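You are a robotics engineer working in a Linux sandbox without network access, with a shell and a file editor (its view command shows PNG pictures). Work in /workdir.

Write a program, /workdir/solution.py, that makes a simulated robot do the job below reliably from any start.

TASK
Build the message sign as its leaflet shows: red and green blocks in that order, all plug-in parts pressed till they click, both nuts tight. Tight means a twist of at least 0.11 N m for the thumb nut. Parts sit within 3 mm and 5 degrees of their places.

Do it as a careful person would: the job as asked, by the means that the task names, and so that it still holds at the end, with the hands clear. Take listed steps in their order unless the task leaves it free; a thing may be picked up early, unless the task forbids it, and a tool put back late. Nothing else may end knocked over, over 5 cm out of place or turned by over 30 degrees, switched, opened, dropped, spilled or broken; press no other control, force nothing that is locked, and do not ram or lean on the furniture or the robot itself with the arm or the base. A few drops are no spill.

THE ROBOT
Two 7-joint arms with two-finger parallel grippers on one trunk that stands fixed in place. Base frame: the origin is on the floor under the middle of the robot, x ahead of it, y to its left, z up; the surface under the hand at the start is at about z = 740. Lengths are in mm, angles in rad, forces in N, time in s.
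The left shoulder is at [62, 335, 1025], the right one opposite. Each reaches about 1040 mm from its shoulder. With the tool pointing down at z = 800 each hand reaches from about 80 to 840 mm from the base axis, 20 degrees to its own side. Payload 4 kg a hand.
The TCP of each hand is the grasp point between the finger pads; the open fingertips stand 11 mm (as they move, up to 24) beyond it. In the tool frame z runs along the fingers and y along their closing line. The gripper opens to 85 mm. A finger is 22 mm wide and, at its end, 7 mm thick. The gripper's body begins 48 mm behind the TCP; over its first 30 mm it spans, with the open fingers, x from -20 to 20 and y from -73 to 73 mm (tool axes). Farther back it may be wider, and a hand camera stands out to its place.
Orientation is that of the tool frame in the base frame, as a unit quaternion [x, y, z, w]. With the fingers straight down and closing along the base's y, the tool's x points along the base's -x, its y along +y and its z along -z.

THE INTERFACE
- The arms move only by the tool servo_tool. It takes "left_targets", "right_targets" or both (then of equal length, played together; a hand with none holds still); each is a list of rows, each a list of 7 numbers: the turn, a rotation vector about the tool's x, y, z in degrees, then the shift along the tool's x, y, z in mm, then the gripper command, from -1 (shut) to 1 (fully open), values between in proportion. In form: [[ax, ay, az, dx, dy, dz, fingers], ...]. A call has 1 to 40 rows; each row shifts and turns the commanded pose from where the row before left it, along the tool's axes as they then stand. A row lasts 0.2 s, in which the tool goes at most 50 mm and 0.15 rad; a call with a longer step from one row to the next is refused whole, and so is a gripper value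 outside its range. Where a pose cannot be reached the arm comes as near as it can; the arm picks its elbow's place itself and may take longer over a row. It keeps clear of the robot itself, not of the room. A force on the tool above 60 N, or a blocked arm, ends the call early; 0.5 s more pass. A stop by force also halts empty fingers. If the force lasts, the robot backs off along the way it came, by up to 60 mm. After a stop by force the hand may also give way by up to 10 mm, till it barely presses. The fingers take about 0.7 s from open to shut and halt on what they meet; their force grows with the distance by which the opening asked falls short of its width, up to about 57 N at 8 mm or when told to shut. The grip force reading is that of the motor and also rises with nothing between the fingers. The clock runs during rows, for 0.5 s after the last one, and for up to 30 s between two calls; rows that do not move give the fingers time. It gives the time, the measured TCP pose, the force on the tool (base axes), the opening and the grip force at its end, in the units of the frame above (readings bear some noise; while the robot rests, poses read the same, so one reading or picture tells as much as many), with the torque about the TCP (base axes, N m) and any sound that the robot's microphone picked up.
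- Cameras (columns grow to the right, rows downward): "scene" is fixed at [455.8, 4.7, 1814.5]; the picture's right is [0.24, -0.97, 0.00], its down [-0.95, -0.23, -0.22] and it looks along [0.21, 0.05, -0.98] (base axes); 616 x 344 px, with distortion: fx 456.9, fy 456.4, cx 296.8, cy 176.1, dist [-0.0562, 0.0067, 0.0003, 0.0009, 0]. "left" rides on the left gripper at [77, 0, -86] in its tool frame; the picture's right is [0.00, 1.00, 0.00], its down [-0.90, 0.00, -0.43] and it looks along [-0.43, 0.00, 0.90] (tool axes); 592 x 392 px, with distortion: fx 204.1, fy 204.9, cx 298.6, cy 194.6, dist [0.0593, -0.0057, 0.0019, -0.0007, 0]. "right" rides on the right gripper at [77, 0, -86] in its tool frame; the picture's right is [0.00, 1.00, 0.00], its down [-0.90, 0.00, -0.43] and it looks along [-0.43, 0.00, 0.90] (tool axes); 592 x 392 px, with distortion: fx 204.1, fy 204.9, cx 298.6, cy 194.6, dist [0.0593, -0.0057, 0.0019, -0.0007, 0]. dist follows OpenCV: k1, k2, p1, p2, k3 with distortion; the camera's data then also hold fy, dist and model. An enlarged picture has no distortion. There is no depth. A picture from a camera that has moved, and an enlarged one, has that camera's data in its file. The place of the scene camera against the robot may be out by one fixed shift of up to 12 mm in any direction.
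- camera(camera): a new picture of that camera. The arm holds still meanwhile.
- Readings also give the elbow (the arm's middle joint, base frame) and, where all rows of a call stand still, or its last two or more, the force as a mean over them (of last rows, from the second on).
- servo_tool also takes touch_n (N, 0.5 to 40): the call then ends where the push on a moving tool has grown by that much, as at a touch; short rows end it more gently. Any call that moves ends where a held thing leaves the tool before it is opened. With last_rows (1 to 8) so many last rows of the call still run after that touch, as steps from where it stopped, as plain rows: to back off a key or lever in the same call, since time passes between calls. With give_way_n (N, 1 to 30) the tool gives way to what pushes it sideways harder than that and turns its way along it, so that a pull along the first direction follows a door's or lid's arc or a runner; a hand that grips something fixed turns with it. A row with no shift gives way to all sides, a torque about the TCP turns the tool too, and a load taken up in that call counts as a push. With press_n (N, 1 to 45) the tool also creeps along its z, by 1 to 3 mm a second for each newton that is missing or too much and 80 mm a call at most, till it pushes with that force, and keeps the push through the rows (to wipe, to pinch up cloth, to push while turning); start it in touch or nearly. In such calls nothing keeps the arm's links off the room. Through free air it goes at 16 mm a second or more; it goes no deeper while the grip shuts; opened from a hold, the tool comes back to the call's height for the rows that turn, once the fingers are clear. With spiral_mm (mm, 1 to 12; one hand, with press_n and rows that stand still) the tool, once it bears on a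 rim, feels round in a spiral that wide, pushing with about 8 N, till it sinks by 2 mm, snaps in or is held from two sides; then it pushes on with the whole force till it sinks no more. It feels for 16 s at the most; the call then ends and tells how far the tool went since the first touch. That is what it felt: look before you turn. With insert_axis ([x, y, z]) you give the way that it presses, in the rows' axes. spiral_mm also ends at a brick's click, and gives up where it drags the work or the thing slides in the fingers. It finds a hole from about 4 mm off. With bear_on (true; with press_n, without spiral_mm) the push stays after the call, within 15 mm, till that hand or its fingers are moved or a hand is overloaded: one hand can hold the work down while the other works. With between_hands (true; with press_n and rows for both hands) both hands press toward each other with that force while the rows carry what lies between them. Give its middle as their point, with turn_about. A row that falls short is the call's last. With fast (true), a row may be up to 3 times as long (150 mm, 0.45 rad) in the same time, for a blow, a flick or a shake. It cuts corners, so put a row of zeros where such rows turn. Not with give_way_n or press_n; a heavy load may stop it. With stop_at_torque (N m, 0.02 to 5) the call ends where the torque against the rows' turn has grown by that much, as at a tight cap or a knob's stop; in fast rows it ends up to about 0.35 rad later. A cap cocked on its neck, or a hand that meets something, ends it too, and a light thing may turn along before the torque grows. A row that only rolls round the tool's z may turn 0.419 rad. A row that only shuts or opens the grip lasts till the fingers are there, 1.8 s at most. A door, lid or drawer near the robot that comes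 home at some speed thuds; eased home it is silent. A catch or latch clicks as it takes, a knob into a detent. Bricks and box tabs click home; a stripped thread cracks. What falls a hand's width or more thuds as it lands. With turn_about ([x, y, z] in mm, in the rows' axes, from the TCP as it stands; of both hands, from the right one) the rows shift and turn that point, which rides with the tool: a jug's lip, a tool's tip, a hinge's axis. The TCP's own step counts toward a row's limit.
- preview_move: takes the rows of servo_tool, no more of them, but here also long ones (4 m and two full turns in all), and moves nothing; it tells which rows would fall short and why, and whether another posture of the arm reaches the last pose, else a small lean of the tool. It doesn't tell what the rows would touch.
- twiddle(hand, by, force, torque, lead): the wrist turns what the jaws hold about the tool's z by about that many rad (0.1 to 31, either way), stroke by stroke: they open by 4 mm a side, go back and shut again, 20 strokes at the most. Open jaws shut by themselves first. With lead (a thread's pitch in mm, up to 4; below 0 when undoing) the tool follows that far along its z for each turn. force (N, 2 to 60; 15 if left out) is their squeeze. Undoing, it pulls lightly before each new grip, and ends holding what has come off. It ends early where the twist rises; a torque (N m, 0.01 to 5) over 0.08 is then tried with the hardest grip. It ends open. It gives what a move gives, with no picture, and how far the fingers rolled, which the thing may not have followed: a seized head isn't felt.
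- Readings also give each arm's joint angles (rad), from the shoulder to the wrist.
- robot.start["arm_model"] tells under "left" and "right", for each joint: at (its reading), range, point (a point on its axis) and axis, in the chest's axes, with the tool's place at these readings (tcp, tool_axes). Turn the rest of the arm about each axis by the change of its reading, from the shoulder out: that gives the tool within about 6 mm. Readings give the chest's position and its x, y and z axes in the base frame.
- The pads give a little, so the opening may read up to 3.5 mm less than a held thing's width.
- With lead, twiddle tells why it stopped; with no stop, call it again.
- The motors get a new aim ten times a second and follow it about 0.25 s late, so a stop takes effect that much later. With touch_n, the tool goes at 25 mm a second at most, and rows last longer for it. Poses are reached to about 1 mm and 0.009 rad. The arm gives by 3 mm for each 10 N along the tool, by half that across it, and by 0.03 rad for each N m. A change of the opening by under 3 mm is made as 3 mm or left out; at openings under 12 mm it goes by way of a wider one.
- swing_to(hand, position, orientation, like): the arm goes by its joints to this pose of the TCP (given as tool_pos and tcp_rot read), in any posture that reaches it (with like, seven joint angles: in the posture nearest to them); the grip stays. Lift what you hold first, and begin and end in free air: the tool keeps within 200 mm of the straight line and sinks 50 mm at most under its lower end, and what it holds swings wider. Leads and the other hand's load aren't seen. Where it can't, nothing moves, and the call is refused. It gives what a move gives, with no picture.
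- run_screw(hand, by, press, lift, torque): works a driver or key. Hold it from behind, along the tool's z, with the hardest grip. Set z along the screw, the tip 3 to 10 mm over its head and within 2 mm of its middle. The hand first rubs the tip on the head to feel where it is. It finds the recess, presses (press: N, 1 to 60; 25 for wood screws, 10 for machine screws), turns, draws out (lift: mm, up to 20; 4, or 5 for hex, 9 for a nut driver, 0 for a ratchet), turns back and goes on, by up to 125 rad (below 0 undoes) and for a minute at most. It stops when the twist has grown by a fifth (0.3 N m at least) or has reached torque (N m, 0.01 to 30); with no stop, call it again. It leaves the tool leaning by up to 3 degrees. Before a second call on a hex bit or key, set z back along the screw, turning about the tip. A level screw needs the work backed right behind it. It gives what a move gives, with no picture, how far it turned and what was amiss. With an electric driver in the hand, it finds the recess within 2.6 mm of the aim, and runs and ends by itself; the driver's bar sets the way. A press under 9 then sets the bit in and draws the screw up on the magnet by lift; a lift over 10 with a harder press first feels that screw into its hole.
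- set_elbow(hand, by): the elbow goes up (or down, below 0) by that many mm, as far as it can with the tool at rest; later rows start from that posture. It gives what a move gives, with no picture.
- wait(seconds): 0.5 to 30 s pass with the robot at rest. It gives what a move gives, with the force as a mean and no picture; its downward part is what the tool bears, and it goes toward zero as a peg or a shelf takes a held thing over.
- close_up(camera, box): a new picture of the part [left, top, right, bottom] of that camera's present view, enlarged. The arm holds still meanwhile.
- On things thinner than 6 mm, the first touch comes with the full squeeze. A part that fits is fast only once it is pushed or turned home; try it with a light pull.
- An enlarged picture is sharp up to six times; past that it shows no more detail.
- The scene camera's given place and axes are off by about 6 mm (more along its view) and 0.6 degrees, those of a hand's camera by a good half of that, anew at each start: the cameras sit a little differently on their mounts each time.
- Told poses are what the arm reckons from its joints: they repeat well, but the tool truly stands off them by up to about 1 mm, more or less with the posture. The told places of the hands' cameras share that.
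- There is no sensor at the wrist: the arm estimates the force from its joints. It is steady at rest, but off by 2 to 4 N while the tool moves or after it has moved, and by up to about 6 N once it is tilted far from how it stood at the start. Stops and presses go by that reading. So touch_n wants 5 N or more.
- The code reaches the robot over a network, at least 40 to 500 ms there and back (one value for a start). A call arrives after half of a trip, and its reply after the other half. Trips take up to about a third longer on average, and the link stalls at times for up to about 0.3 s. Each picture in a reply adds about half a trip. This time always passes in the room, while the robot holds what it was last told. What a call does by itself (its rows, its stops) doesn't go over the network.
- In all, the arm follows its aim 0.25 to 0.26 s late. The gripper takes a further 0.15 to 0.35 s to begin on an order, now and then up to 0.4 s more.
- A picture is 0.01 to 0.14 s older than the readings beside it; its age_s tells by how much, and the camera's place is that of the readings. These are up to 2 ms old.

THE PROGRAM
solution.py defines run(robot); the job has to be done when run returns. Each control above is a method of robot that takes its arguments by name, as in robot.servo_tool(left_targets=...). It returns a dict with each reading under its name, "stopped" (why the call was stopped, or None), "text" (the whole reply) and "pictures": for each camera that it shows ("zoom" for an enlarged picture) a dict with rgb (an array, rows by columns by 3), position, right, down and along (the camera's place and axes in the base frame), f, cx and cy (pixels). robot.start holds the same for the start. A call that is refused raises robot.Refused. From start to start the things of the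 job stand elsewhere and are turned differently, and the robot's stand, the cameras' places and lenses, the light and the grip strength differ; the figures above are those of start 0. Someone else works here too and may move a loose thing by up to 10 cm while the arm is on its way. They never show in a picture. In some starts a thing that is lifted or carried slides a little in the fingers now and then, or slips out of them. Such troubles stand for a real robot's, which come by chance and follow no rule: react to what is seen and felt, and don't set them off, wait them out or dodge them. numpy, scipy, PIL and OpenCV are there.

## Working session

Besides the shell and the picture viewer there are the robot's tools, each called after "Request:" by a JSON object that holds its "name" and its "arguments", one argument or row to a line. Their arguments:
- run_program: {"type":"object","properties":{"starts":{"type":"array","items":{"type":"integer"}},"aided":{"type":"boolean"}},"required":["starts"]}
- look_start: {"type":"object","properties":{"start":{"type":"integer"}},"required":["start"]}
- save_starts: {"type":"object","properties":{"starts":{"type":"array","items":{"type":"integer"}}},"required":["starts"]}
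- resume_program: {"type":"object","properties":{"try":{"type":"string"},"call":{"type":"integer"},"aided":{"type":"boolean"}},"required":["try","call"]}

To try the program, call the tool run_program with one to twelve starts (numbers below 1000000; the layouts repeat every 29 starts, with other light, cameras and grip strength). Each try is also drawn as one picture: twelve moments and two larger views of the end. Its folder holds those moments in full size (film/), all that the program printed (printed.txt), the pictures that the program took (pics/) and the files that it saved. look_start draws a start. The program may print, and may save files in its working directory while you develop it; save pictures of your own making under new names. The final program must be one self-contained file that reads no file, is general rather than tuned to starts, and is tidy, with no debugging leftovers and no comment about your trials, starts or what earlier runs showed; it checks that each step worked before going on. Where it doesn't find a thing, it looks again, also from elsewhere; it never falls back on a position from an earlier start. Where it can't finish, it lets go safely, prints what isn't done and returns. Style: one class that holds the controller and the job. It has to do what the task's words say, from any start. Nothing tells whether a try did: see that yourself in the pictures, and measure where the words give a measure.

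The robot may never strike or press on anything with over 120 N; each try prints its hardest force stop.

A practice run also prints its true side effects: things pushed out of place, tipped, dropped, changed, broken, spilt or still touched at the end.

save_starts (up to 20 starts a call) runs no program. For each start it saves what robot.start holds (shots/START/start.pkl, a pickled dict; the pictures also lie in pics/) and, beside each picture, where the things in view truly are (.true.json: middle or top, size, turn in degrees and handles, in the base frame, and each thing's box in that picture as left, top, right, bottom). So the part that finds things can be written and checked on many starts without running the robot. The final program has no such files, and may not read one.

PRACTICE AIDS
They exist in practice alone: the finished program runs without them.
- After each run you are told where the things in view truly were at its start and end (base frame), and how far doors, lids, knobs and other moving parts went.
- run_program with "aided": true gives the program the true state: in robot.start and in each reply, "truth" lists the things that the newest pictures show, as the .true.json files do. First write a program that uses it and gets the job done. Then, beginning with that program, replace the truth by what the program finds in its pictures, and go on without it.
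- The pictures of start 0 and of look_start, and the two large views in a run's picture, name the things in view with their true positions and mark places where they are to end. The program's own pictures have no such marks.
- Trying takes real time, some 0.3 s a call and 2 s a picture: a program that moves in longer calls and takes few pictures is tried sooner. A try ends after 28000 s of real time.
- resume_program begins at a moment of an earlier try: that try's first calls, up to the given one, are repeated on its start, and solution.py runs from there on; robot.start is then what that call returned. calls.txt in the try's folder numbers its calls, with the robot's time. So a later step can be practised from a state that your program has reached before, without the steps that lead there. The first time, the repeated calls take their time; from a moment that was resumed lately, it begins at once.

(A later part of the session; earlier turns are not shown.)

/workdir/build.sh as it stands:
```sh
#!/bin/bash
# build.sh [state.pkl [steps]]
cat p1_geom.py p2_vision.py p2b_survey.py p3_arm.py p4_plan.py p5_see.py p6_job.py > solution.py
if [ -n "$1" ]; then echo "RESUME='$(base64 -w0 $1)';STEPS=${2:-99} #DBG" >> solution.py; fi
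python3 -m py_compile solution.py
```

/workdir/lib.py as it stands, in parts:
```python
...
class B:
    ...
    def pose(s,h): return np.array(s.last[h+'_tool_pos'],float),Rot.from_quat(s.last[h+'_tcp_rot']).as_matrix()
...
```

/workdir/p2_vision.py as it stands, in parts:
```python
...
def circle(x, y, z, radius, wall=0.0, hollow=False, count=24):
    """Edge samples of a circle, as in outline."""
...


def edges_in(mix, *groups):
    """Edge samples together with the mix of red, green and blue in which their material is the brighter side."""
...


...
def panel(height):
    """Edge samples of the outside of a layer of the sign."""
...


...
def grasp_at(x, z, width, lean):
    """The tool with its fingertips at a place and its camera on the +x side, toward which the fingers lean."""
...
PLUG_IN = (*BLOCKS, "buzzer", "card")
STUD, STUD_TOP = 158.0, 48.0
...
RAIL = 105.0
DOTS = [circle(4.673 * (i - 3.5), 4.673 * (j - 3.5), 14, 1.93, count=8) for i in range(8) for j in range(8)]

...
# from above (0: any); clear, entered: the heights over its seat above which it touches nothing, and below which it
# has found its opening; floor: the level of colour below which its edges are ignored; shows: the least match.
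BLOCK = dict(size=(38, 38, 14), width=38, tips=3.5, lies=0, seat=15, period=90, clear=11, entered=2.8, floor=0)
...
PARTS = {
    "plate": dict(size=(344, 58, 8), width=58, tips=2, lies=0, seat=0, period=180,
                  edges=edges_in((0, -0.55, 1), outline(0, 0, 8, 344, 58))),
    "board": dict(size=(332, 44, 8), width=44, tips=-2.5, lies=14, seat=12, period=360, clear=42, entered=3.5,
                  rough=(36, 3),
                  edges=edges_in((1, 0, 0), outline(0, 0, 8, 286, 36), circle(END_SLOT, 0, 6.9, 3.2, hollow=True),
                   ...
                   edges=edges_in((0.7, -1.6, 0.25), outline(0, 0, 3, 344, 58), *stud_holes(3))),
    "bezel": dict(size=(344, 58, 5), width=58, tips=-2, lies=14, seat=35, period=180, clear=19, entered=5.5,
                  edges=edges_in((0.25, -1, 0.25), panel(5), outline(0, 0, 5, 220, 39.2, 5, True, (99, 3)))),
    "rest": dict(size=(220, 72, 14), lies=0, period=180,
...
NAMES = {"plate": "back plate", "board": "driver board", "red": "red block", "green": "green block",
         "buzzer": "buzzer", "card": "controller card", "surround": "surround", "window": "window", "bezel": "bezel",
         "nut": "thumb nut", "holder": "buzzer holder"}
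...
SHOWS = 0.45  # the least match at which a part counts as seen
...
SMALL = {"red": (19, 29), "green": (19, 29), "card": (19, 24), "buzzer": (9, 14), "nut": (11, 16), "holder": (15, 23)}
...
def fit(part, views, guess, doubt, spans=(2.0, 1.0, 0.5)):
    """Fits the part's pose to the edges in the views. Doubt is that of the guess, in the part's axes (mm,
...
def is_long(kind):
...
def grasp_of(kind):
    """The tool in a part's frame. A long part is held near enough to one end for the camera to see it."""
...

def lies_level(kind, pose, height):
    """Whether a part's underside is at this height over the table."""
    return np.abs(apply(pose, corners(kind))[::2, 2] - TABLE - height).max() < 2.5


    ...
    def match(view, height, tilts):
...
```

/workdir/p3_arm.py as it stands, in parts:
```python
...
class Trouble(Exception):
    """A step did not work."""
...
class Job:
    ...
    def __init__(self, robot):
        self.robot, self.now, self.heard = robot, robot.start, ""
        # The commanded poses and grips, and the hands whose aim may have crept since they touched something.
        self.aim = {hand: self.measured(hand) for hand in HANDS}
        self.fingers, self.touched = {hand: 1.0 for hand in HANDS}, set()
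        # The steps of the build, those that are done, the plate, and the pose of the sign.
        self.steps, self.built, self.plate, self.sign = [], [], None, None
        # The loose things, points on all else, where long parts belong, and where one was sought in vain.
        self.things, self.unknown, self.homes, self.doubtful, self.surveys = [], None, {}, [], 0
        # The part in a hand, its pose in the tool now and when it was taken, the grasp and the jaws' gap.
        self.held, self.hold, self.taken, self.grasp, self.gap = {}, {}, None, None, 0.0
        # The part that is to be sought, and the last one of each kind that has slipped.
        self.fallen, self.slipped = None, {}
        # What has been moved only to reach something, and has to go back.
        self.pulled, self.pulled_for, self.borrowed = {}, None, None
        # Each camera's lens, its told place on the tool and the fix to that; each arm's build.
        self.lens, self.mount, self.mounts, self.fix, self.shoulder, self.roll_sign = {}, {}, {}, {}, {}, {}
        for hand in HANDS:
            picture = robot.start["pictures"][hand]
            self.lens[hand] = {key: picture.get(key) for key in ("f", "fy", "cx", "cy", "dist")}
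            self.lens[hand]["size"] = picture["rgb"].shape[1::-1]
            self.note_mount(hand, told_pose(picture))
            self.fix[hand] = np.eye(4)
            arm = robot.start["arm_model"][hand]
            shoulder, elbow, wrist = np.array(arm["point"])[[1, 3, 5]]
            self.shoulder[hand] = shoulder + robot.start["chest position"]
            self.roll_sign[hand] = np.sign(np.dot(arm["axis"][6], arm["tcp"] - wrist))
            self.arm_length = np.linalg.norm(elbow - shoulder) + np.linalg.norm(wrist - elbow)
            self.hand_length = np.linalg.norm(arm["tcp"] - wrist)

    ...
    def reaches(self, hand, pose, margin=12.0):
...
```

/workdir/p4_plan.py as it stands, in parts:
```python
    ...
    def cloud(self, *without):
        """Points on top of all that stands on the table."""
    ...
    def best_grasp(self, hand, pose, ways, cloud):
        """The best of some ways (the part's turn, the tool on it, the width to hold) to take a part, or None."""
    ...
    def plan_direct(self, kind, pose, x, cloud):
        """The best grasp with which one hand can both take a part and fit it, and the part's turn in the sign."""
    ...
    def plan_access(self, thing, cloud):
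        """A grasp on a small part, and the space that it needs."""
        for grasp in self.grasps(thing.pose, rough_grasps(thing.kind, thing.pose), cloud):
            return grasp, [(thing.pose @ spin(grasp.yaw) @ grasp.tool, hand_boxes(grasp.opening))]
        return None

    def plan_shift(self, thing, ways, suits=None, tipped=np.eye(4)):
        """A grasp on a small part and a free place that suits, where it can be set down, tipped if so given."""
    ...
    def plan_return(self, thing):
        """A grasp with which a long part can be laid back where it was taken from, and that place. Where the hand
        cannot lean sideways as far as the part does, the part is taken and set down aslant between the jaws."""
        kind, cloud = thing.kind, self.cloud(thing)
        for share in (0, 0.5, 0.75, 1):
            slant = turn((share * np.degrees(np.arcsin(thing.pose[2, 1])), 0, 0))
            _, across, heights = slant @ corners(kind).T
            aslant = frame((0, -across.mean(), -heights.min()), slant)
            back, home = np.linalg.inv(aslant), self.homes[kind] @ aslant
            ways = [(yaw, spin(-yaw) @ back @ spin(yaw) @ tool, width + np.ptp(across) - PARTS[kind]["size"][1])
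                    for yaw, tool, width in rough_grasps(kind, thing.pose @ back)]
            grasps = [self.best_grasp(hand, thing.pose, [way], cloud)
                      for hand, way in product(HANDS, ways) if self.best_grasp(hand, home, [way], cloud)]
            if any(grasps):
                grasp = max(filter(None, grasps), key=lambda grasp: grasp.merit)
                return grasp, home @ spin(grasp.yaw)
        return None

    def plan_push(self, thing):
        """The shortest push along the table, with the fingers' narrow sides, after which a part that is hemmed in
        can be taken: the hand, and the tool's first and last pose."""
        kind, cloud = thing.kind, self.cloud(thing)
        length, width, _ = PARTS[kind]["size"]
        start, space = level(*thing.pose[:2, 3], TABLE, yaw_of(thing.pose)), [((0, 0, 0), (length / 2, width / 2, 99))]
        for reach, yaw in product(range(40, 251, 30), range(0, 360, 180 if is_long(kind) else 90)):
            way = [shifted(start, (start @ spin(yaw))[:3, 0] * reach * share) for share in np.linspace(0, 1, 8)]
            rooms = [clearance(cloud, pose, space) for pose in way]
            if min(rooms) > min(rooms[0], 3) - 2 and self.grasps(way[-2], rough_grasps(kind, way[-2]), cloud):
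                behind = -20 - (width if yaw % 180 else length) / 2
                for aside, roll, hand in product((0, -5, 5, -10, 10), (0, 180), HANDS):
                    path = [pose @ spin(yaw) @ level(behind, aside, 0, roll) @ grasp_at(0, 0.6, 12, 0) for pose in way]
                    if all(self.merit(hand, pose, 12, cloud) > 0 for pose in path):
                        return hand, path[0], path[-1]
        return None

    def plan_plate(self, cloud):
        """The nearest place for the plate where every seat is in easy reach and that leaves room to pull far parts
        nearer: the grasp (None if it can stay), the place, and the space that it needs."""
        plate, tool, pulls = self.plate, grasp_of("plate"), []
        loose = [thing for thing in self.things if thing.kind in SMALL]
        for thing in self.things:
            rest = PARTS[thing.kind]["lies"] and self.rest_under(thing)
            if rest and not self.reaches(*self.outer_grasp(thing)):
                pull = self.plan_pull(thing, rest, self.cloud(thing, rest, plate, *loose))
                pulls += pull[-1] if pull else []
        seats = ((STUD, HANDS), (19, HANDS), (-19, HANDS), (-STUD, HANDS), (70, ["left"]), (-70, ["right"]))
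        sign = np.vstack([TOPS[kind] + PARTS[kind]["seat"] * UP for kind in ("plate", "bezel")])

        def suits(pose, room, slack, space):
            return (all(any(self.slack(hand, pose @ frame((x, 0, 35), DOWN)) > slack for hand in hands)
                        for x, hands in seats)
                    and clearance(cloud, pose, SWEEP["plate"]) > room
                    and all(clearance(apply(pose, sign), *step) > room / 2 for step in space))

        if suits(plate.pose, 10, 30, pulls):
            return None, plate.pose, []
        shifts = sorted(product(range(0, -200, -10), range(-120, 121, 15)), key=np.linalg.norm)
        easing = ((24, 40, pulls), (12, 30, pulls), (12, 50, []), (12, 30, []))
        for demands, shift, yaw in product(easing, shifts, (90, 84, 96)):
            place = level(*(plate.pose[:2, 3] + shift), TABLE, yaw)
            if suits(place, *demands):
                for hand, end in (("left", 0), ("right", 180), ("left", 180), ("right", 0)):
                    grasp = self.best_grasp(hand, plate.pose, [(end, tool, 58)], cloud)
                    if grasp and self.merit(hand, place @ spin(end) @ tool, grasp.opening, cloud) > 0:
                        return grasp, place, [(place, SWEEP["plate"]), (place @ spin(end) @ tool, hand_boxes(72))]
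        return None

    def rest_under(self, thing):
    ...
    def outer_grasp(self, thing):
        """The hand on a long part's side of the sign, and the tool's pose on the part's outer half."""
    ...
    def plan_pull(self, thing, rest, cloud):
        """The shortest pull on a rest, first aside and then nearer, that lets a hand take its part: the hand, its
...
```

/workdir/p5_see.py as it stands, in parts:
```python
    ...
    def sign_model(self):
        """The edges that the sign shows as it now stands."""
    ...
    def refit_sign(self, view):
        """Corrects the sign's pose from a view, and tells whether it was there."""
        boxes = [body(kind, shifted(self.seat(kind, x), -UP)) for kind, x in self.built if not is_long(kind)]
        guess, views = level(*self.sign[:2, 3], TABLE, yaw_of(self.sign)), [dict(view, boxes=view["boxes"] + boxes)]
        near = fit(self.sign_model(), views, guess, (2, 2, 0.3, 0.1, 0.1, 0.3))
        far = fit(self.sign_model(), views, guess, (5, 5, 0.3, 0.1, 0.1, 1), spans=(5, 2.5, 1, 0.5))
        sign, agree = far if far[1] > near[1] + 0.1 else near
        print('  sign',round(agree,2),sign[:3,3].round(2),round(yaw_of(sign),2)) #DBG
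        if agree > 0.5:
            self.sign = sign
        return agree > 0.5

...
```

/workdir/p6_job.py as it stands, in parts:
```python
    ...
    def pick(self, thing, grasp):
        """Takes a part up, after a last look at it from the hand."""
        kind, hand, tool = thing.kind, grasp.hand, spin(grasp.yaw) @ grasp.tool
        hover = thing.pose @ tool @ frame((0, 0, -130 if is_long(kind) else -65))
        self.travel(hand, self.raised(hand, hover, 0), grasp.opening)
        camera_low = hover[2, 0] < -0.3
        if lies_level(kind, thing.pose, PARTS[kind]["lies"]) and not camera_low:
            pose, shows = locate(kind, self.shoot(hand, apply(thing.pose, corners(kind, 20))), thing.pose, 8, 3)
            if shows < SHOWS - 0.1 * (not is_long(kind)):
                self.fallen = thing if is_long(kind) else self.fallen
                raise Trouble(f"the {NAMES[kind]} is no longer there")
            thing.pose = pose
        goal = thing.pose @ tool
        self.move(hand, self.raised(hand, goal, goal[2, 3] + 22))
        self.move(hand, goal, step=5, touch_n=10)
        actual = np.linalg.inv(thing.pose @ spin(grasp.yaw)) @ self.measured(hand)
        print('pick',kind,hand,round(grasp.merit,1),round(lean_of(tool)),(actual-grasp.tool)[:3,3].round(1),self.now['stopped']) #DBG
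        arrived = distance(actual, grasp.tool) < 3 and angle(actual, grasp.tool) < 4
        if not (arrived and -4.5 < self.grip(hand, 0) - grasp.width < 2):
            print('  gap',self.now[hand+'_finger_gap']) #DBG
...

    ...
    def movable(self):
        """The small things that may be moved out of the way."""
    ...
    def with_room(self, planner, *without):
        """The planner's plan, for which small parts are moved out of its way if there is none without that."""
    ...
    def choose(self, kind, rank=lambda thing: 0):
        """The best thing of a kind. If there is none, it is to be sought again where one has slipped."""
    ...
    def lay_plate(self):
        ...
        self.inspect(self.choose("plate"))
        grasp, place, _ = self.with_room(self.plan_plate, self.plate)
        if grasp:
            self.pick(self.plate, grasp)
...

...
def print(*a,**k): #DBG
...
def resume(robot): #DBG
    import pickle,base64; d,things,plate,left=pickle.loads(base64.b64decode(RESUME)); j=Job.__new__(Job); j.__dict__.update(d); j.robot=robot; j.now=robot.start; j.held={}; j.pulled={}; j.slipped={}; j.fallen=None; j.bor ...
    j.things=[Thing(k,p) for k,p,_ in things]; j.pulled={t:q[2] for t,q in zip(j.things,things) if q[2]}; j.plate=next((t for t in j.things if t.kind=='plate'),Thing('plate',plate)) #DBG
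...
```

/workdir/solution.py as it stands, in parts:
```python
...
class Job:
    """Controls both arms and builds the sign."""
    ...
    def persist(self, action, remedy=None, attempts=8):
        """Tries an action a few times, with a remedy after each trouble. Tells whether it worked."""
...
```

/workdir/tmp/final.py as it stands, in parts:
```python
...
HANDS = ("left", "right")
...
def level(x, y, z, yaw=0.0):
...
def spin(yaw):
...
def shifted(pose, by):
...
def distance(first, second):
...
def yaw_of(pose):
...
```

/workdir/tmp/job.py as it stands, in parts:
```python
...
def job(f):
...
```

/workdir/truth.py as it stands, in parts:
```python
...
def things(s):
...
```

View /workdir/tmp/m.png

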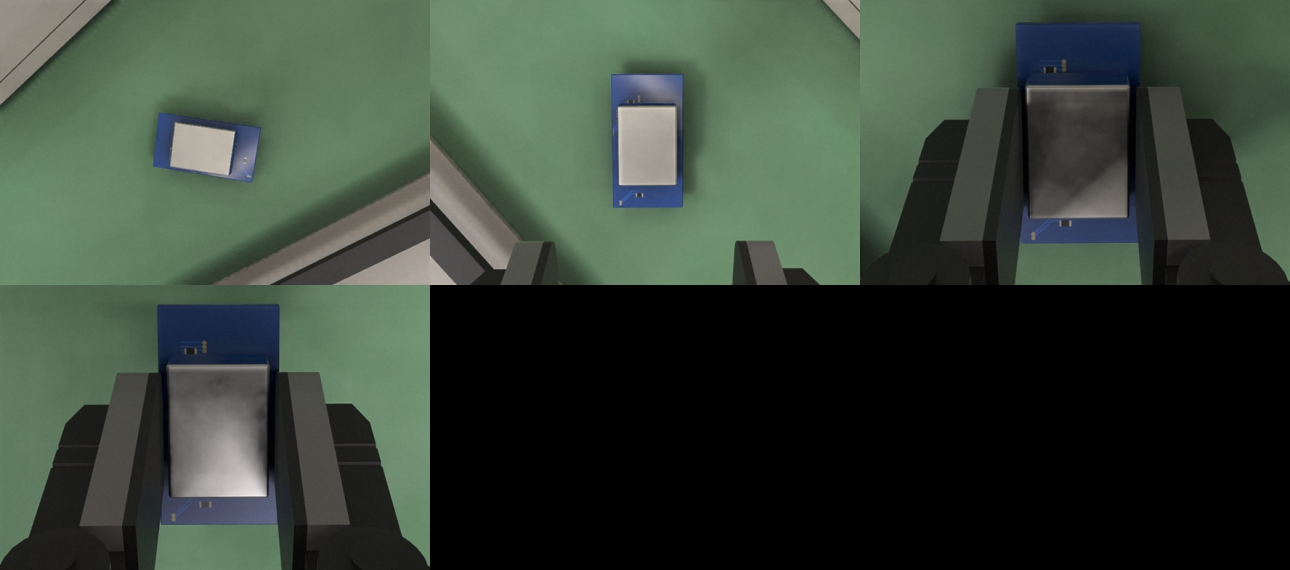

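```bash
cd /workdir && cat > tmp/e1.py <<'EOF'
import sys; sys.path.insert(0,'.')
def sub(f,a,b):
    s=open(f).read(); assert s.count(a)==1,(f,a,s.count(a)); open(f,'w').write(s.replace(a,b))
# dot-pitch alias
sub('p2_vision.py','''DOTS = [circle(4.673 * (i - 3.5), 4.673 * (j - 3.5), 14, 1.93, count=8) for i in range(8) for j in range(8)]''',
'''DOT_PITCH = 4.673
DOTS = [circle(*(DOT_PITCH * (np.array(dot) - 3.5)), 14, 1.93, count=8) for dot in np.ndindex(8, 8)]''')
sub('p5_see.py','''        """Corrects the sign's pose from a view, and tells whether it was there."""
''','''        """Corrects the sign's pose from a view, and tells whether it was there. It may have been dragged, and the
        blocks' dots also match one row off, so the places round the last one are tried too."""
''')
sub('p5_see.py','''        near = fit(self.sign_model(), views, guess, (2, 2, 0.3, 0.1, 0.1, 0.3))
        far = fit(self.sign_model(), views, guess, (5, 5, 0.3, 0.1, 0.1, 1), spans=(5, 2.5, 1, 0.5))
        sign, agree = far if far[1] > near[1] + 0.1 else near
''','''        model = self.sign_model()
        sign, agree = fit(model, views, guess, (2, 2, 0.3, 0.1, 0.1, 0.3))
        if agree < 0.92:
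            others = [fit(model, views, guess, (5, 5, 0.3, 0.1, 0.1, 1), spans=(5, 2.5, 1, 0.5))]
            others += [fit(model, views, sign @ level(*shift, 0), (2, 2, 0.3, 0.1, 0.1, 1))
                       for shift in product((-DOT_PITCH, 0, DOT_PITCH), repeat=2)]
            print('    others',round(agree,2),[round(o[1],2) for o in others]) #DBG
            best = max(others, key=lambda found: found[1])
            sign, agree = best if best[1] > agree + 0.08 else (sign, agree)
''')
# last look
sub('p6_job.py','''        """Takes a part up, after a last look at it from the hand."""''',
'''        """Takes a part up, after a last look at it from the hand. Glare can hide it from there, so a part that
        has been found again at the same place is taken all the same."""''')
sub('p6_job.py','''            if shows < SHOWS - 0.1 * (not is_long(kind)):
                self.fallen = thing if is_long(kind) else self.fallen
                raise Trouble(f"the {NAMES[kind]} is no longer there")
            thing.pose = pose
''','''            if shows > SHOWS - 0.1 * (not is_long(kind)):
                thing.pose = pose
            elif distance(thing.pose, self.unseen) > 5:
                self.unseen, self.fallen = thing.pose, thing if is_long(kind) else self.fallen
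                raise Trouble(f"the {NAMES[kind]} is no longer there")
''')
sub('p3_arm.py','''        # The part that is to be sought, and the last one of each kind that has slipped.
        self.fallen, self.slipped = None, {}''','''        # The part that is to be sought, the last one of each kind that has slipped, and where a last look failed.
        self.fallen, self.slipped, self.unseen = None, {}, np.eye(4)''')
sub('p6_job.py',"j.slipped={};","j.slipped={}; j.unseen=np.eye(4);")
# plate place
s=open('p4_plan.py').read()
a=s.index('    def plan_plate'); b=s.index('        seats = ((STUD, HANDS)')
s=s[:a]+'''    def space_for_pulls(self):
        """The space that is needed to pull nearer the long parts that are out of reach."""
        space = []
        for thing in self.things:
            rest = PARTS[thing.kind]["lies"] and self.rest_under(thing)
            if rest and not self.reaches(*self.outer_grasp(thing)):
                pull = self.plan_pull(thing, rest, self.cloud(thing, rest, self.plate, *self.small()))
                space += pull[-1] if pull else []
        return space

    def plan_plate(self, cloud, kept_free):
        """The nearest place for the plate where every seat is in easy reach and some space is kept free: the grasp
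        (None if it can stay), the place, and the space that it needs."""
        plate, tool = self.plate, grasp_of("plate")
'''+s[b:]
open('p4_plan.py','w').write(s)
sub('p4_plan.py','def suits(pose, room, slack, space):','def suits(pose, room, slack):')
sub('p4_plan.py','> room / 2 for step in space))','> room / 2 for step in kept_free))')
sub('p4_plan.py','if suits(plate.pose, 10, 30, pulls):','if suits(plate.pose, 12, 30):')
sub('p4_plan.py','''        easing = ((24, 40, pulls), (12, 30, pulls), (12, 50, []), (12, 30, []))
        for demands, shift, yaw in product(easing, shifts, (90, 84, 96)):''','''        for demands, shift, yaw in product(((24, 40), (12, 30)), shifts, (90, 84, 96)):''')
sub('p4_plan.py','if suits(plate.pose, 12, 30):','if suits(plate.pose, 10, 30):')
sub('p6_job.py','''        grasp, place, _ = self.with_room(self.plan_plate, self.plate)
''','''        kept_free = self.space_for_pulls()
        if not self.plan_plate(self.cloud(self.plate, *self.movable()), kept_free):
            kept_free = []
        grasp, place, _ = self.with_room(lambda cloud: self.plan_plate(cloud, kept_free), self.plate)
''')
sub('p4_plan.py','''            rest = PARTS[thing.kind]["lies"] and self.rest_under(thing)
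            if rest and not self.reaches(*self.outer_grasp(thing)):
                pull = self.plan_pull(thing, rest, self.cloud(thing, rest, self.plate, *self.small()))''','''            rest = PARTS[thing.kind]["lies"] and self.rest_under(thing)
            if rest and not self.reaches(*self.outer_grasp(thing)):
                pull = self.plan_pull(thing, rest, self.cloud(thing, rest, self.plate, *small))''')
sub('p4_plan.py','''        space = []
        for thing in self.things:
            rest = PARTS''','''        space, small = [], [thing for thing in self.things if thing.kind in SMALL]
        for thing in self.things:
            rest = PARTS''')
# frames by one side
sub('p2_vision.py','''entered=3.5,
                     edges=edges_in((1, 0, -1), panel(24)''','''entered=3.5, side=4,
                     edges=edges_in((1, 0, -1), panel(24)''')
sub('p2_vision.py','period=180, clear=19, entered=5.5,\n','period=180, clear=19, entered=5.5, side=9.4,\n')
sub('p2_vision.py','''# has found its opening; floor: the level of colour below which its edges are ignored; shows: the least match.''',
'''# has found its opening; floor: the level of colour below which its edges are ignored; shows: the least match;
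# side: the width of a frame's long side.''')
sub('p2_vision.py','''def lies_level(''','''def side_grasps(kind):
    """Ways to take a frame by one long side, with a finger in its opening."""
    part = PARTS[kind]
    return [(yaw, level(0, y * (part["width"] - part["side"]) / 2, 0) @ grasp_at(x, max(part["tips"], 0.7), 10, 0),
             part["side"]) for yaw, y, x in product((0, 180), (-1, 1), (0, 45, 85, -45, -85)) if "side" in part]


def lies_level(''')
s=open('p4_plan.py').read()
old=s[s.index('            grasps = [self.best_grasp(hand, thing.pose, [way], cloud)'):s.index('        return None\n\n    def plan_push')]
s=s.replace(old,'''            for choice in (ways, [] if share else side_grasps(kind)):
                grasps = [self.best_grasp(hand, thing.pose, [way], cloud)
                          for hand, way in product(HANDS, choice) if self.best_grasp(hand, home, [way], cloud)]
                if any(grasps):
                    grasp = max(filter(None, grasps), key=lambda grasp: grasp.merit)
                    return grasp, home @ spin(grasp.yaw)
''')
s=s.replace('behind = -20 - ','behind = -16 - ').replace('product((0, -5, 5, -10, 10), (0, 180), HANDS)','product((0, -5, 5, -10, 10, -15, 15), (0, 180), HANDS)')
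open('p4_plan.py','w').write(s)
EOF
python3 tmp/e1.py && ./build.sh && cat > tmp/d161.py <<'EOF'
exec(open('tmp/job.py').read())
j=job('runs/083_start161/state_629.pkl')
b=j.choose('bezel'); b.pose=level(686.7,-200.5,740,95.2)
g,p=j.plan_return(b); print(g.hand,g.merit,g.yaw,g.tool[:3,3],g.width,g.opening,(b.pose@spin(g.yaw)@g.tool)[:3,3]); print(j.plan_push(b) is not None)
EOF
./px tmp/d161.py
cat > tmp/plates.py <<'EOF'
exec(open('tmp/job.py').read())
import time
for d in sys.argv[1:]:
    S=sorted(glob.glob(d+'/state_*.pkl'),key=lambda s:int(s.split('_')[-1][:-4]))
    if not S: continue
    j=job(S[0]); t0=time.time()
    if j.built: continue
    j.plate=j.choose('plate'); free=j.space_for_pulls(); bare=j.plan_plate(j.cloud(j.plate,*j.movable()),free)
    if not bare: print(d,'NO PLACE WITH PULLS'); free=[]
    plan=j.plan_plate(j.cloud(j.plate),free); moved=not plan; plan=plan or bare
    if not plan: print(d,'NO PLAN'); continue
    j.sign=plan[1]; j.things=[t for t in j.things if t.kind not in('plate','surround','board',*PLUG_IN)]; j.built=[('plate',0),('surround',0),('window',0)]; out=[]
    for kind in('window','bezel'):
        t=j.choose(kind)
        if not j.plan_direct(kind,t.pose,0,j.cloud(t,*j.movable())):
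            ok=[]
            for e in (0,-3,3):
                r=j.rest_under(t); rp,tp=r.pose,t.pose; r.pose,t.pose=shifted(rp,(e,0,0)),shifted(tp,(e,0,0))
                ok.append(int(bool(j.plan_pull(t,r,j.cloud(t,r,*j.movable()))))); r.pose,t.pose=rp,tp
            out.append((kind,ok))
        j.things.remove(t)
    print(d[5:],'stay' if not plan[0] else 'move',plan[1][:2,3].round(),round(yaw_of(plan[1])),'clear' if moved else '',out,round(time.time()-t0),flush=True)
EOF
(./px tmp/plates.py runs/083_* > tmp/pl1.txt 2>&1 &  ./px tmp/plates.py runs/075_* runs/069_start13[1-6] > tmp/pl2.txt 2>&1; wait); cat tmp/pl1.txt tmp/pl2.txt
```

```text
right 9.424010316995659 180 [ 85.   -24.3   24.98] 9.4 23.4 [ 670.2  -287.35  764.98]
False
083_start155 move [ 649. -106.] 90 clear [('window', [1, 1, 1]), ('bezel', [1, 1, 1])] 3
083_start156 stay [ 532. -131.] 93  [] 0
083_start157 move [664.  76.] 90  [('window', [1, 1, 1]), ('bezel', [1, 1, 1])] 1
083_start158 stay [519. -38.] 88  [] 0
083_start159 stay [644.  22.] 82  [('window', [1, 1, 1])] 0
083_start160 move [664. -36.] 90 clear [('window', [1, 1, 1]), ('bezel', [1, 1, 1])] 2
083_start161 stay [616. -88.] 94  [] 0
083_start162 stay [572.  36.] 88  [] 0
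083_start163 stay [612.  69.] 93  [] 0
083_start164 stay [572. -94.] 87  [] 0
083_start165 stay [596. -28.] 96  [('window', [1, 1, 1])] 0
083_start166 move [656. -48.] 90  [('window', [1, 1, 1]), ('bezel', [1, 1, 1])] 3
075_start143 move [656.  84.] 90  [('bezel', [1, 1, 1])] 0
075_start144 move [669.  56.] 96 clear [('window', [1, 1, 1]), ('bezel', [1, 1, 1])] 2
075_start145 move [636. -14.] 96  [('window', [1, 1, 1]), ('bezel', [1, 1, 1])] 1
075_start146 stay [592.  -8.] 92  [] 0
075_start147 stay [644.  -1.] 90  [] 0
075_start148 move [669. -31.] 96  [('window', [1, 1, 1])] 1
075_start149 move [ 649. -108.] 90  [('window', [1, 1, 1]), ('bezel', [1, 1, 1])] 1
075_start150 stay [569.  79.] 92  [] 0
075_start151 stay [ 536. -101.] 96  [] 0
075_start152 stay [652.  19.] 80  [('window', [1, 1, 1])] 0
075_start153 stay [612. -94.] 90  [('window', [1, 1, 1])] 0
075_start154 stay [ 599. -136.] 90  [] 0
069_start131 move [664. -36.] 96 clear [('window', [1, 1, 1]), ('bezel', [1, 1, 1])] 2
069_start132 stay [619. -91.] 93  [] 0
069_start133 stay [572.  36.] 88  [] 0
069_start134 stay [612.  72.] 93  [] 0
069_start135 stay [572. -96.] 87  [] 0
069_start136 stay [596. -28.] 96  [('window', [1, 1, 1])] 0
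```

Request:
{"name": "run_program", "arguments": {
  "starts": [160,161,162,164]
}}

```text
start 160: the program ran to its end; ended at 1571 s after 672 calls; force stops 0; side effects: none; picture: runs/084_start160/film.png
truly, at the start (base frame, mm): sign back plate middle [714.0, -36.0, 764.0], turned -93.0 degrees; driver board middle [550.0, 140.0, 758.0], turned -88.0 degrees; sign surround middle [566.0, -245.0, 752.0], turned -88.0 degrees; sign window middle [862.0, 208.0, 755.0], turned -90.0 degrees; sign bezel middle [862.0, -235.0, 756.0], turned -89.0 degrees; green dot matrix block middle [651.0, 307.0, 747.0], turned -104.0 degrees; red dot matrix block middle [779.0, 328.0, 747.0], turned -144.0 degrees; red dot matrix block middle [643.0, -254.0, 747.0], turned 126.0 degrees; green dot matrix block middle [676.0, -348.0, 747.0], turned -66.0 degrees; red dot matrix block middle [649.0, 232.0, 747.0], turned -81.0 degrees; red dot matrix block middle [711.0, 215.0, 747.0], turned -97.0 degrees; controller card middle [762.0, -239.0, 747.0], turned -79.0 degrees; buzzer middle [724.0, -456.0, 748.0], turned -97.0 degrees; thumb nut middle [503.0, -205.0, 747.0], turned -77.0 degrees; thumb nut middle [633.0, -85.0, 747.0], turned 136.0 degrees; parts rest middle [550.0, 140.0, 747.0], turned -88.0 degrees
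truly, at the end (base frame, mm): sign back plate middle [674.0, -52.0, 764.0], turned -84.0 degrees; driver board middle [674.0, -53.0, 756.0], turned -84.0 degrees; sign surround middle [674.0, -53.0, 760.0], turned -84.0 degrees; sign window middle [674.0, -52.0, 773.0], turned -84.0 degrees; sign bezel middle [674.0, -52.0, 777.0], turned -84.0 degrees; green dot matrix block middle [664.0, 44.0, 762.0], turned 96.0 degrees; red dot matrix block middle [684.0, -149.0, 762.0], turned -84.0 degrees; red dot matrix block middle [672.0, -33.0, 762.0], turned -84.0 degrees; green dot matrix block middle [676.0, -72.0, 762.0], turned 96.0 degrees; red dot matrix block middle [668.0, 5.0, 762.0], turned -84.0 degrees; red dot matrix block middle [680.0, -110.0, 762.0], turned -84.0 degrees; controller card middle [688.0, -184.0, 762.0], turned 96.0 degrees; buzzer middle [660.0, 79.0, 762.0], turned -153.0 degrees; thumb nut middle [658.0, 105.0, 787.0], turned -54.0 degrees; thumb nut middle [691.0, -209.0, 787.0], turned 141.0 degrees; power lead middle [669.0, -575.0, 743.0]
SHORT left  [-3.39  1.3  -1.91] 0.6405691997793828 59 [0.251, 1.133, -0.565, 0.843, 0.531, 1.272, 0.775] [428.9, 241.9, 1206.1] [-1.2, -1.3, -0.6] []
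The sign is built.

start 161: the program ran to its end; ended at 1176 s after 532 calls; force stops 0; side effects: none; picture: runs/084_start161/film.png
truly, at the start (base frame, mm): sign back plate middle [618.0, -91.0, 764.0], turned -86.0 degrees; driver board middle [454.0, 112.0, 758.0], turned -92.0 degrees; sign surround middle [467.0, -272.0, 752.0], turned -88.0 degrees; sign window middle [721.0, 109.0, 755.0], turned -93.0 degrees; sign bezel middle [762.0, -254.0, 756.0], turned -86.0 degrees; green dot matrix block middle [618.0, 224.0, 747.0], turned 169.0 degrees; red dot matrix block middle [560.0, 155.0, 747.0], turned -44.0 degrees; red dot matrix block middle [565.0, -510.0, 747.0], turned 51.0 degrees; green dot matrix block middle [740.0, -475.0, 747.0], turned 121.0 degrees; red dot matrix block middle [570.0, 309.0, 747.0], turned -63.0 degrees; red dot matrix block middle [634.0, 128.0, 747.0], turned -84.0 degrees; controller card middle [666.0, -489.0, 747.0], turned 12.0 degrees; buzzer middle [552.0, -334.0, 748.0], turned -7.0 degrees; thumb nut middle [547.0, -289.0, 747.0], turned 50.0 degrees; thumb nut middle [578.0, -407.0, 747.0], turned 101.0 degrees; parts rest middle [454.0, 112.0, 747.0], turned -92.0 degrees
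truly, at the end (base frame, mm): sign back plate middle [617.0, -91.0, 764.0], turned -86.0 degrees; driver board middle [617.0, -91.0, 756.0], turned -86.0 degrees; sign surround middle [617.0, -91.0, 760.0], turned -86.0 degrees; sign window middle [617.0, -91.0, 773.0], turned -86.0 degrees; sign bezel middle [617.0, -91.0, 777.0], turned -86.0 degrees; green dot matrix block middle [611.0, 6.0, 762.0], turned 94.0 degrees; red dot matrix block middle [616.0, -71.0, 762.0], turned -86.0 degrees; red dot matrix block middle [621.0, -149.0, 762.0], turned 94.0 degrees; green dot matrix block middle [618.0, -110.0, 762.0], turned -86.0 degrees; red dot matrix block middle [623.0, -187.0, 762.0], turned -86.0 degrees; red dot matrix block middle [613.0, -33.0, 762.0], turned -86.0 degrees; thumb nut middle [607.0, 67.0, 787.0], turned 92.0 degrees; thumb nut middle [627.0, -249.0, 787.0], turned 125.0 degrees; power lead middle [569.0, -625.0, 743.0]; power plug middle [664.0, -577.0, 747.0], turned -90.0 degrees; power supply middle [602.0, 700.0, 754.0], turned -93.0 degrees
SHORT right stopped in row 2 (right hand): the held thing left the tool; the commanded pose is now the measured one [-0.43 -0.24 -0.4 ] 0.12392898204941684 303 [-0.058, 0.726, -0.541, 1.909, 0.588, 0.668, 0.75] [335.8, -352.0, 1342.1] [1.3, -0.4, -1.9] ['stopped in row 2 (right hand): the held thing left the tool; the commanded pose is now the measured one']
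Trouble: the surround slipped.
Trouble: the fingers missed the thumb nut.
The sign is built.

start 162: the program ran to its end; ended at 1439 s after 586 calls; force stops 0; side effects: none; picture: runs/084_start162/film.png
truly, at the start (base frame, mm): sign back plate middle [572.0, 37.0, 764.0], turned -91.0 degrees; driver board middle [460.0, 253.0, 758.0], turned -93.0 degrees; sign surround middle [486.0, -153.0, 752.0], turned -92.0 degrees; sign window middle [753.0, 267.0, 755.0], turned -97.0 degrees; sign bezel middle [713.0, -186.0, 756.0], turned -93.0 degrees; green dot matrix block middle [648.0, 178.0, 747.0], turned 99.0 degrees; red dot matrix block middle [554.0, 345.0, 747.0], turned -53.0 degrees; red dot matrix block middle [627.0, -214.0, 747.0], turned -23.0 degrees; green dot matrix block middle [793.0, -156.0, 747.0], turned 92.0 degrees; red dot matrix block middle [662.0, 358.0, 747.0], turned -97.0 degrees; red dot matrix block middle [586.0, 275.0, 747.0], turned 30.0 degrees; controller card middle [473.0, -374.0, 747.0], turned -44.0 degrees; buzzer middle [551.0, -257.0, 748.0], turned 68.0 degrees; thumb nut middle [423.0, -228.0, 747.0], turned -122.0 degrees; thumb nut middle [682.0, -399.0, 747.0], turned 7.0 degrees; parts rest middle [460.0, 253.0, 747.0], turned -93.0 degrees
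truly, at the end (base frame, mm): sign back plate middle [570.0, 37.0, 764.0], turned -91.0 degrees; driver board middle [569.0, 37.0, 756.0], turned -91.0 degrees; sign surround middle [569.0, 37.0, 760.0], turned -91.0 degrees; sign window middle [570.0, 37.0, 773.0], turned -91.0 degrees; sign bezel middle [569.0, 37.0, 777.0], turned -91.0 degrees; green dot matrix block middle [571.0, 134.0, 762.0], turned 89.0 degrees; red dot matrix block middle [570.0, 56.0, 762.0], turned -91.0 degrees; red dot matrix block middle [568.0, -22.0, 762.0], turned 89.0 degrees; green dot matrix block middle [569.0, 17.0, 762.0], turned 89.0 degrees; red dot matrix block middle [568.0, -60.0, 762.0], turned 89.0 degrees; red dot matrix block middle [571.0, 95.0, 762.0], turned -91.0 degrees; thumb nut middle [573.0, 195.0, 787.0], turned -91.0 degrees; thumb nut middle [567.0, -121.0, 787.0], turned -2.0 degrees; power lead middle [569.0, -525.0, 743.0]; power plug middle [664.0, -477.0, 747.0], turned -90.0 degrees; power plug middle [664.0, -573.0, 747.0], turned -90.0 degrees
SHORT right stopped in row 2 (right hand): the held thing left the tool; the commanded pose is now the measured one [-0.07 -0.36 -0.6 ] 0.2016427263312614 143 [0.054, 0.845, -0.283, 1.285, 0.244, 1.042, -0.778] [373.0, -319.0, 1305.0] [1.2, 0.4, -0.1] ['stopped in row 2 (right hand): the held thing left the tool; the commanded pose is now the measured one']
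Trouble: the red block slipped.
Trouble: the window is no longer there.
The sign is built.

start 164: the program ran to its end; ended at 1265 s after 510 calls; force stops 0; side effects: none; picture: runs/084_start164/film.png
truly, at the start (base frame, mm): sign back plate middle [572.0, -95.0, 764.0], turned -94.0 degrees; driver board middle [411.0, 153.0, 758.0], turned -94.0 degrees; sign surround middle [424.0, -250.0, 752.0], turned -90.0 degrees; sign window middle [677.0, 162.0, 755.0], turned -87.0 degrees; sign bezel middle [683.0, -246.0, 756.0], turned -89.0 degrees; green dot matrix block middle [590.0, 212.0, 747.0], turned -152.0 degrees; red dot matrix block middle [512.0, 176.0, 747.0], turned 176.0 degrees; red dot matrix block middle [625.0, -462.0, 747.0], turned 81.0 degrees; green dot matrix block middle [641.0, -528.0, 747.0], turned -115.0 degrees; red dot matrix block middle [588.0, 290.0, 747.0], turned 88.0 degrees; red dot matrix block middle [590.0, 118.0, 747.0], turned 73.0 degrees; controller card middle [358.0, -138.0, 747.0], turned 3.0 degrees; buzzer middle [511.0, -307.0, 748.0], turned -32.0 degrees; thumb nut middle [494.0, -185.0, 747.0], turned 141.0 degrees; thumb nut middle [540.0, -412.0, 747.0], turned 96.0 degrees; parts rest middle [411.0, 153.0, 747.0], turned -94.0 degrees
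truly, at the end (base frame, mm): sign back plate middle [572.0, -95.0, 764.0], turned -94.0 degrees; driver board middle [572.0, -95.0, 756.0], turned -94.0 degrees; sign surround middle [572.0, -95.0, 760.0], turned -94.0 degrees; sign window middle [573.0, -95.0, 773.0], turned -94.0 degrees; sign bezel middle [573.0, -95.0, 777.0], turned -94.0 degrees; green dot matrix block middle [579.0, 2.0, 762.0], turned 86.0 degrees; red dot matrix block middle [574.0, -75.0, 762.0], turned 86.0 degrees; red dot matrix block middle [569.0, -153.0, 762.0], turned -94.0 degrees; green dot matrix block middle [571.0, -114.0, 762.0], turned -94.0 degrees; red dot matrix block middle [566.0, -191.0, 762.0], turned 86.0 degrees; red dot matrix block middle [576.0, -37.0, 762.0], turned 86.0 degrees; controller card middle [564.0, -226.0, 762.0], turned 86.0 degrees; buzzer middle [581.0, 37.0, 762.0], turned 53.0 degrees; thumb nut middle [583.0, 62.0, 787.0], turned 152.0 degrees; thumb nut middle [562.0, -253.0, 787.0], turned 114.0 degrees; power lead middle [519.0, -625.0, 743.0]
SHORT right stopped in row 2 (right hand): the held thing left the tool; the commanded pose is now the measured one [ 0.71 -0.24  0.9 ] 0.13121742932942407 166 [0.316, 0.876, -0.667, 1.386, 0.572, 1.075, 0.494] [366.8, -237.1, 1296.9] [0.1, 0.1, -1.8] ['stopped in row 2 (right hand): the held thing left the tool; the commanded pose is now the measured one']
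Trouble: the red block slipped.
The sign is built.
```

```bash
cd /workdir && grep -h -A1 others runs/084_*/log.txt | grep -v '^--' | paste - - | cut -c1-170 | head -30; grep -h " sign " runs/084_*/log.txt | wc -l; ls runs/083_start161/state_* | tr '\n' ' '; grep -n "step bezel" runs/083_start161/log.txt | head -3; ./build.sh runs/083_start161/state_$(grep "step bezel" runs/083_start161/log.txt | sed -n 2p | awk '{print $NF}').pkl 1 && cat tmp/exp_drop.py >> solution.py && cat >> solution.py <<'EOF'

TIMES=3
Job.persist.__defaults__=(None,6)
EOF
```

```text
    others 0.81 [0.81, 0.0, 0.48, 0.0, 0.35, 0.81, 0.37, 0.11, 0.52, 0.11]	  sign 0.81 [673.93 -52.81 739.91] 95.96
    others 0.77 [0.77, 0.15, 0.47, 0.07, 0.4, 0.77, 0.33, 0.1, 0.45, 0.0]	  sign 0.77 [673.56 -52.55 739.93] 95.98
    others 0.91 [0.91, 0.17, 0.42, 0.0, 0.55, 0.91, 0.52, 0.31, 0.6, 0.25]	  sign 0.91 [617.19 -90.43 739.99] 93.58
    others 0.77 [0.77, 0.16, 0.49, 0.1, 0.45, 0.77, 0.41, 0.16, 0.49, 0.08]	  sign 0.77 [617.61 -90.65 739.95] 93.59
    others 0.91 [0.9, 0.27, 0.52, 0.36, 0.47, 0.91, 0.5, 0.32, 0.61, 0.36]	  sign 0.91 [569.68  36.11 739.94] 88.84
    others 0.78 [0.93, 0.41, 0.58, 0.43, 0.66, 1.0, 0.68, 0.41, 0.64, 0.41]	  sign 1.0 [570.57  36.01 739.71] 88.72
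    others 0.85 [0.82, 0.64, 0.66, 0.53, 0.68, 0.79, 0.62, 0.46, 0.6, 0.52]	  sign 0.85 [569.12  36.35 739.96] 88.79
    others 0.81 [0.81, 0.13, 0.48, 0.07, 0.46, 0.81, 0.37, 0.17, 0.54, 0.14]	  sign 0.81 [569.81  35.84 739.89] 89.05
    others 0.75 [0.75, 0.09, 0.49, 0.06, 0.38, 0.75, 0.32, 0.0, 0.44, 0.0]	  sign 0.75 [569.76  36.28 739.89] 89.03
    others 0.84 [0.84, 0.37, 0.81, 0.36, 0.36, 0.84, 0.41, 0.4, 0.82, 0.41]	  sign 0.84 [571.72 -94.03 739.97] 86.22
    others 0.86 [0.85, 0.43, 0.6, 0.4, 0.66, 0.98, 0.66, 0.44, 0.65, 0.44]	  sign 0.98 [573.21 -94.88 739.76] 86.04
    others 0.89 [0.89, 0.59, 0.7, 0.55, 0.69, 0.9, 0.61, 0.47, 0.63, 0.55]	  sign 0.89 [572.04 -94.34 739.98] 86.08
    others 0.91 [0.91, 0.0, 0.4, 0.0, 0.45, 0.91, 0.49, 0.0, 0.43, 0.13]	  sign 0.91 [572.99 -94.63 739.99] 86.14
    others 0.77 [0.77, 0.09, 0.47, 0.1, 0.37, 0.76, 0.31, 0.09, 0.44, 0.1]	  sign 0.77 [573.79 -94.82 739.93] 86.08
60
runs/083_start161/state_117.pkl runs/083_start161/state_146.pkl runs/083_start161/state_179.pkl runs/083_start161/state_209.pkl runs/083_start161/state_236.pkl runs/083_start161/state_292.pkl runs/083_start161/state_318.pkl runs/083_start161/state_344.pkl runs/083_start161/state_372.pkl runs/083_start161/state_399.pkl runs/083_start161/state_449.pkl runs/083_start161/state_485.pkl runs/083_start161/state_521.pkl runs/083_start161/state_557.pkl runs/083_start161/state_593.pkl runs/083_start161/state_62.pkl runs/083_start161/state_629.pkl runs/083_start161/state_64.pkl runs/083_start161/state_665.pkl runs/083_start161/state_88.pkl 146:== step bezel 0 t 637 call 399
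166:== step bezel 0 t 797 call 449
181:== step bezel 0 t 948 call 485
```

Request:
{"name": "resume_program", "arguments": {
  "try": "083_start161",
  "call": 449,
  "aided": true
}}

```text
start 161: the program ran to its end; ended at 1330 s after 203 calls; force stops 0; side effects: none; picture: runs/085_start161/film.png
truly, at the start (base frame, mm): sign back plate middle [618.0, -91.0, 764.0], turned -86.0 degrees; driver board middle [454.0, 112.0, 758.0], turned -92.0 degrees; sign surround middle [467.0, -272.0, 752.0], turned -88.0 degrees; sign window middle [721.0, 109.0, 755.0], turned -93.0 degrees; sign bezel middle [762.0, -254.0, 756.0], turned -86.0 degrees; green dot matrix block middle [618.0, 224.0, 747.0], turned 169.0 degrees; red dot matrix block middle [560.0, 155.0, 747.0], turned -44.0 degrees; red dot matrix block middle [565.0, -510.0, 747.0], turned 51.0 degrees; green dot matrix block middle [740.0, -475.0, 747.0], turned 121.0 degrees; red dot matrix block middle [570.0, 309.0, 747.0], turned -63.0 degrees; red dot matrix block middle [634.0, 128.0, 747.0], turned -84.0 degrees; controller card middle [666.0, -489.0, 747.0], turned 12.0 degrees; buzzer middle [552.0, -334.0, 748.0], turned -7.0 degrees; thumb nut middle [547.0, -289.0, 747.0], turned 50.0 degrees; thumb nut middle [578.0, -407.0, 747.0], turned 101.0 degrees; parts rest middle [454.0, 112.0, 747.0], turned -92.0 degrees
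truly, at the end (base frame, mm): sign back plate middle [616.0, -92.0, 764.0], turned -87.0 degrees; driver board middle [616.0, -92.0, 756.0], turned -87.0 degrees; sign surround middle [615.0, -92.0, 760.0], turned -87.0 degrees; sign window middle [615.0, -92.0, 773.0], turned -87.0 degrees; sign bezel middle [663.0, -174.0, 762.0], turned -89.0 degrees; green dot matrix block middle [610.0, 5.0, 762.0], turned 93.0 degrees; red dot matrix block middle [615.0, -72.0, 762.0], turned -87.0 degrees; red dot matrix block middle [619.0, -150.0, 762.0], turned 94.0 degrees; green dot matrix block middle [617.0, -111.0, 762.0], turned -87.0 degrees; red dot matrix block middle [622.0, -189.0, 762.0], turned -87.0 degrees; red dot matrix block middle [612.0, -34.0, 762.0], turned -87.0 degrees; controller card middle [624.0, -223.0, 762.0], turned 93.0 degrees; buzzer middle [608.0, 40.0, 762.0], turned 86.0 degrees; thumb nut middle [547.0, -289.0, 747.0], turned 50.0 degrees; thumb nut middle [578.0, -407.0, 747.0], turned 101.0 degrees; power lead middle [569.0, -625.0, 743.0]
Trouble: the bezel does not lie as it should.
Trouble: the bezel slipped.
Trouble: the bezel slipped.
Trouble: the bezel slipped.
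Trouble: the bezel could not be taken where it lay.
Trouble: the bezel could not be taken where it lay.
Trouble: the bezel could not be taken where it lay.
Trouble: the bezel does not lie as it should.
Trouble: the bezel does not lie as it should.
Stopped. Not fitted: bezel.
```

```bash
cd /workdir; grep -vE "postures|locate|stock|others" runs/085_start161/log.txt | cut -c1-150 | head -70
```

```text
== step bezel 0 t 797 call 0
Trouble: the bezel does not lie as it should.
  FALLEN bezel 0.79 [ 686.7 -200.4  739.8] 95.2 [0. 0.] spot [ 684. -214.]
  TRUTH [([687.0, -201.0, 742.0], [344.0, 58.0, 5.0])] found mid [ 686.7 -200.4  742.5]
pick bezel right 9.4 0 [ 0.4  0.1 -0.2] None
  taken 0.89 [0.79 0.09 0.  ] [ 0.   -0.01  0.08]
  held 0.92 [-0.07  0.06  0.01] [ 0.01  0.12 -0.02] [0.92, 0.88, 0.67, 0.65]
  put bezel -0.2 0.3
== step bezel 0 t 892 call 42
pick bezel right 8.3 0 [-0.7 -0.  -0.1] None
  taken 0.83 [-0.24 -0.08 -0.  ] [-0.    0.    0.12]
INJECT bezel 2
Trouble: the bezel slipped.
  FALLEN bezel 0.81 [ 751.  -243.7  754.1] 94.1 [ 0. -0.] spot [ 697. -207.]
  TRUTH [([751.0, -244.0, 756.0], [344.0, 58.0, 5.0])] found mid [ 751.  -243.7  756.6]
== step bezel 0 t 980 call 77
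pick bezel right 8.9 0 [-0.1 -0.2 -0.4] None
  taken 0.79 [ 0.15  0.1  -0.  ] [ 0.    0.01 -0.08]
INJECT bezel 1
Trouble: the bezel slipped.
  FALLEN bezel 0.87 [ 710.3 -215.8  749.5] 96.1 [ -0.6 -13.9] spot [ 715. -219.]
  TRUTH [([710.0, -216.0, 752.0], [344.0, 58.0, 5.0])] found mid [ 709.7 -215.8  751.9]
pick bezel right 8.5 0 [-0.4 -0.  -0.7] None
  taken 0.79 [0.39 0.07 0.  ] [ 0.   -0.01 -0.05]
  held 0.73 [ 0.    0.07 -0.14] [ 0.03  0.04 -0.01] [0.73, 0.66, 0.46, 0.36]
  put bezel -0.2 0.1
== step bezel 0 t 1088 call 130
pick bezel right 8.2 0 [-0.6  0.1 -0.5] None
  taken 0.83 [-0.64 -0.03 -0.  ] [-0.    0.01  0.09]
INJECT bezel 4
Trouble: the bezel slipped.
  FALLEN bezel 0.75 [ 661.5 -174.4  759.4] 91.1 [ 0.7 39.8] spot [ 633. -163.]
  TRUTH [([663.0, -174.0, 762.0], [344.0, 58.0, 5.0])] found mid [ 663.3 -174.4  761.2]
Trouble: the bezel could not be taken where it lay.
  FALLEN bezel 0.72 [ 661.2 -173.9  759.1] 91.2 [ 0.5 40. ] spot [ 662. -174.]
  TRUTH [([663.0, -174.0, 762.0], [344.0, 58.0, 5.0])] found mid [ 663.  -173.9  760.9]
Trouble: the bezel could not be taken where it lay.
  FALLEN bezel 0.75 [ 661.6 -174.3  759.5] 91.1 [ 0.8 39.6] spot [ 661. -174.]
  TRUTH [([663.0, -174.0, 762.0], [344.0, 58.0, 5.0])] found mid [ 663.3 -174.3  761.3]
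Trouble: the bezel could not be taken where it lay.
== step bezel 0 t 1249 call 177
Trouble: the bezel does not lie as it should.
  FALLEN bezel 0.38 [ 806.8 -183.2  740. ] 88.2 [ 0. -0.] spot [ 844. -238.]
  TRUTH [([663.0, -174.0, 762.0], [344.0, 58.0, 5.0])] found mid None
== step bezel 0 t 1320 call 201
Trouble: the bezel does not lie as it should.
Stopped. Not fitted: bezel.
```

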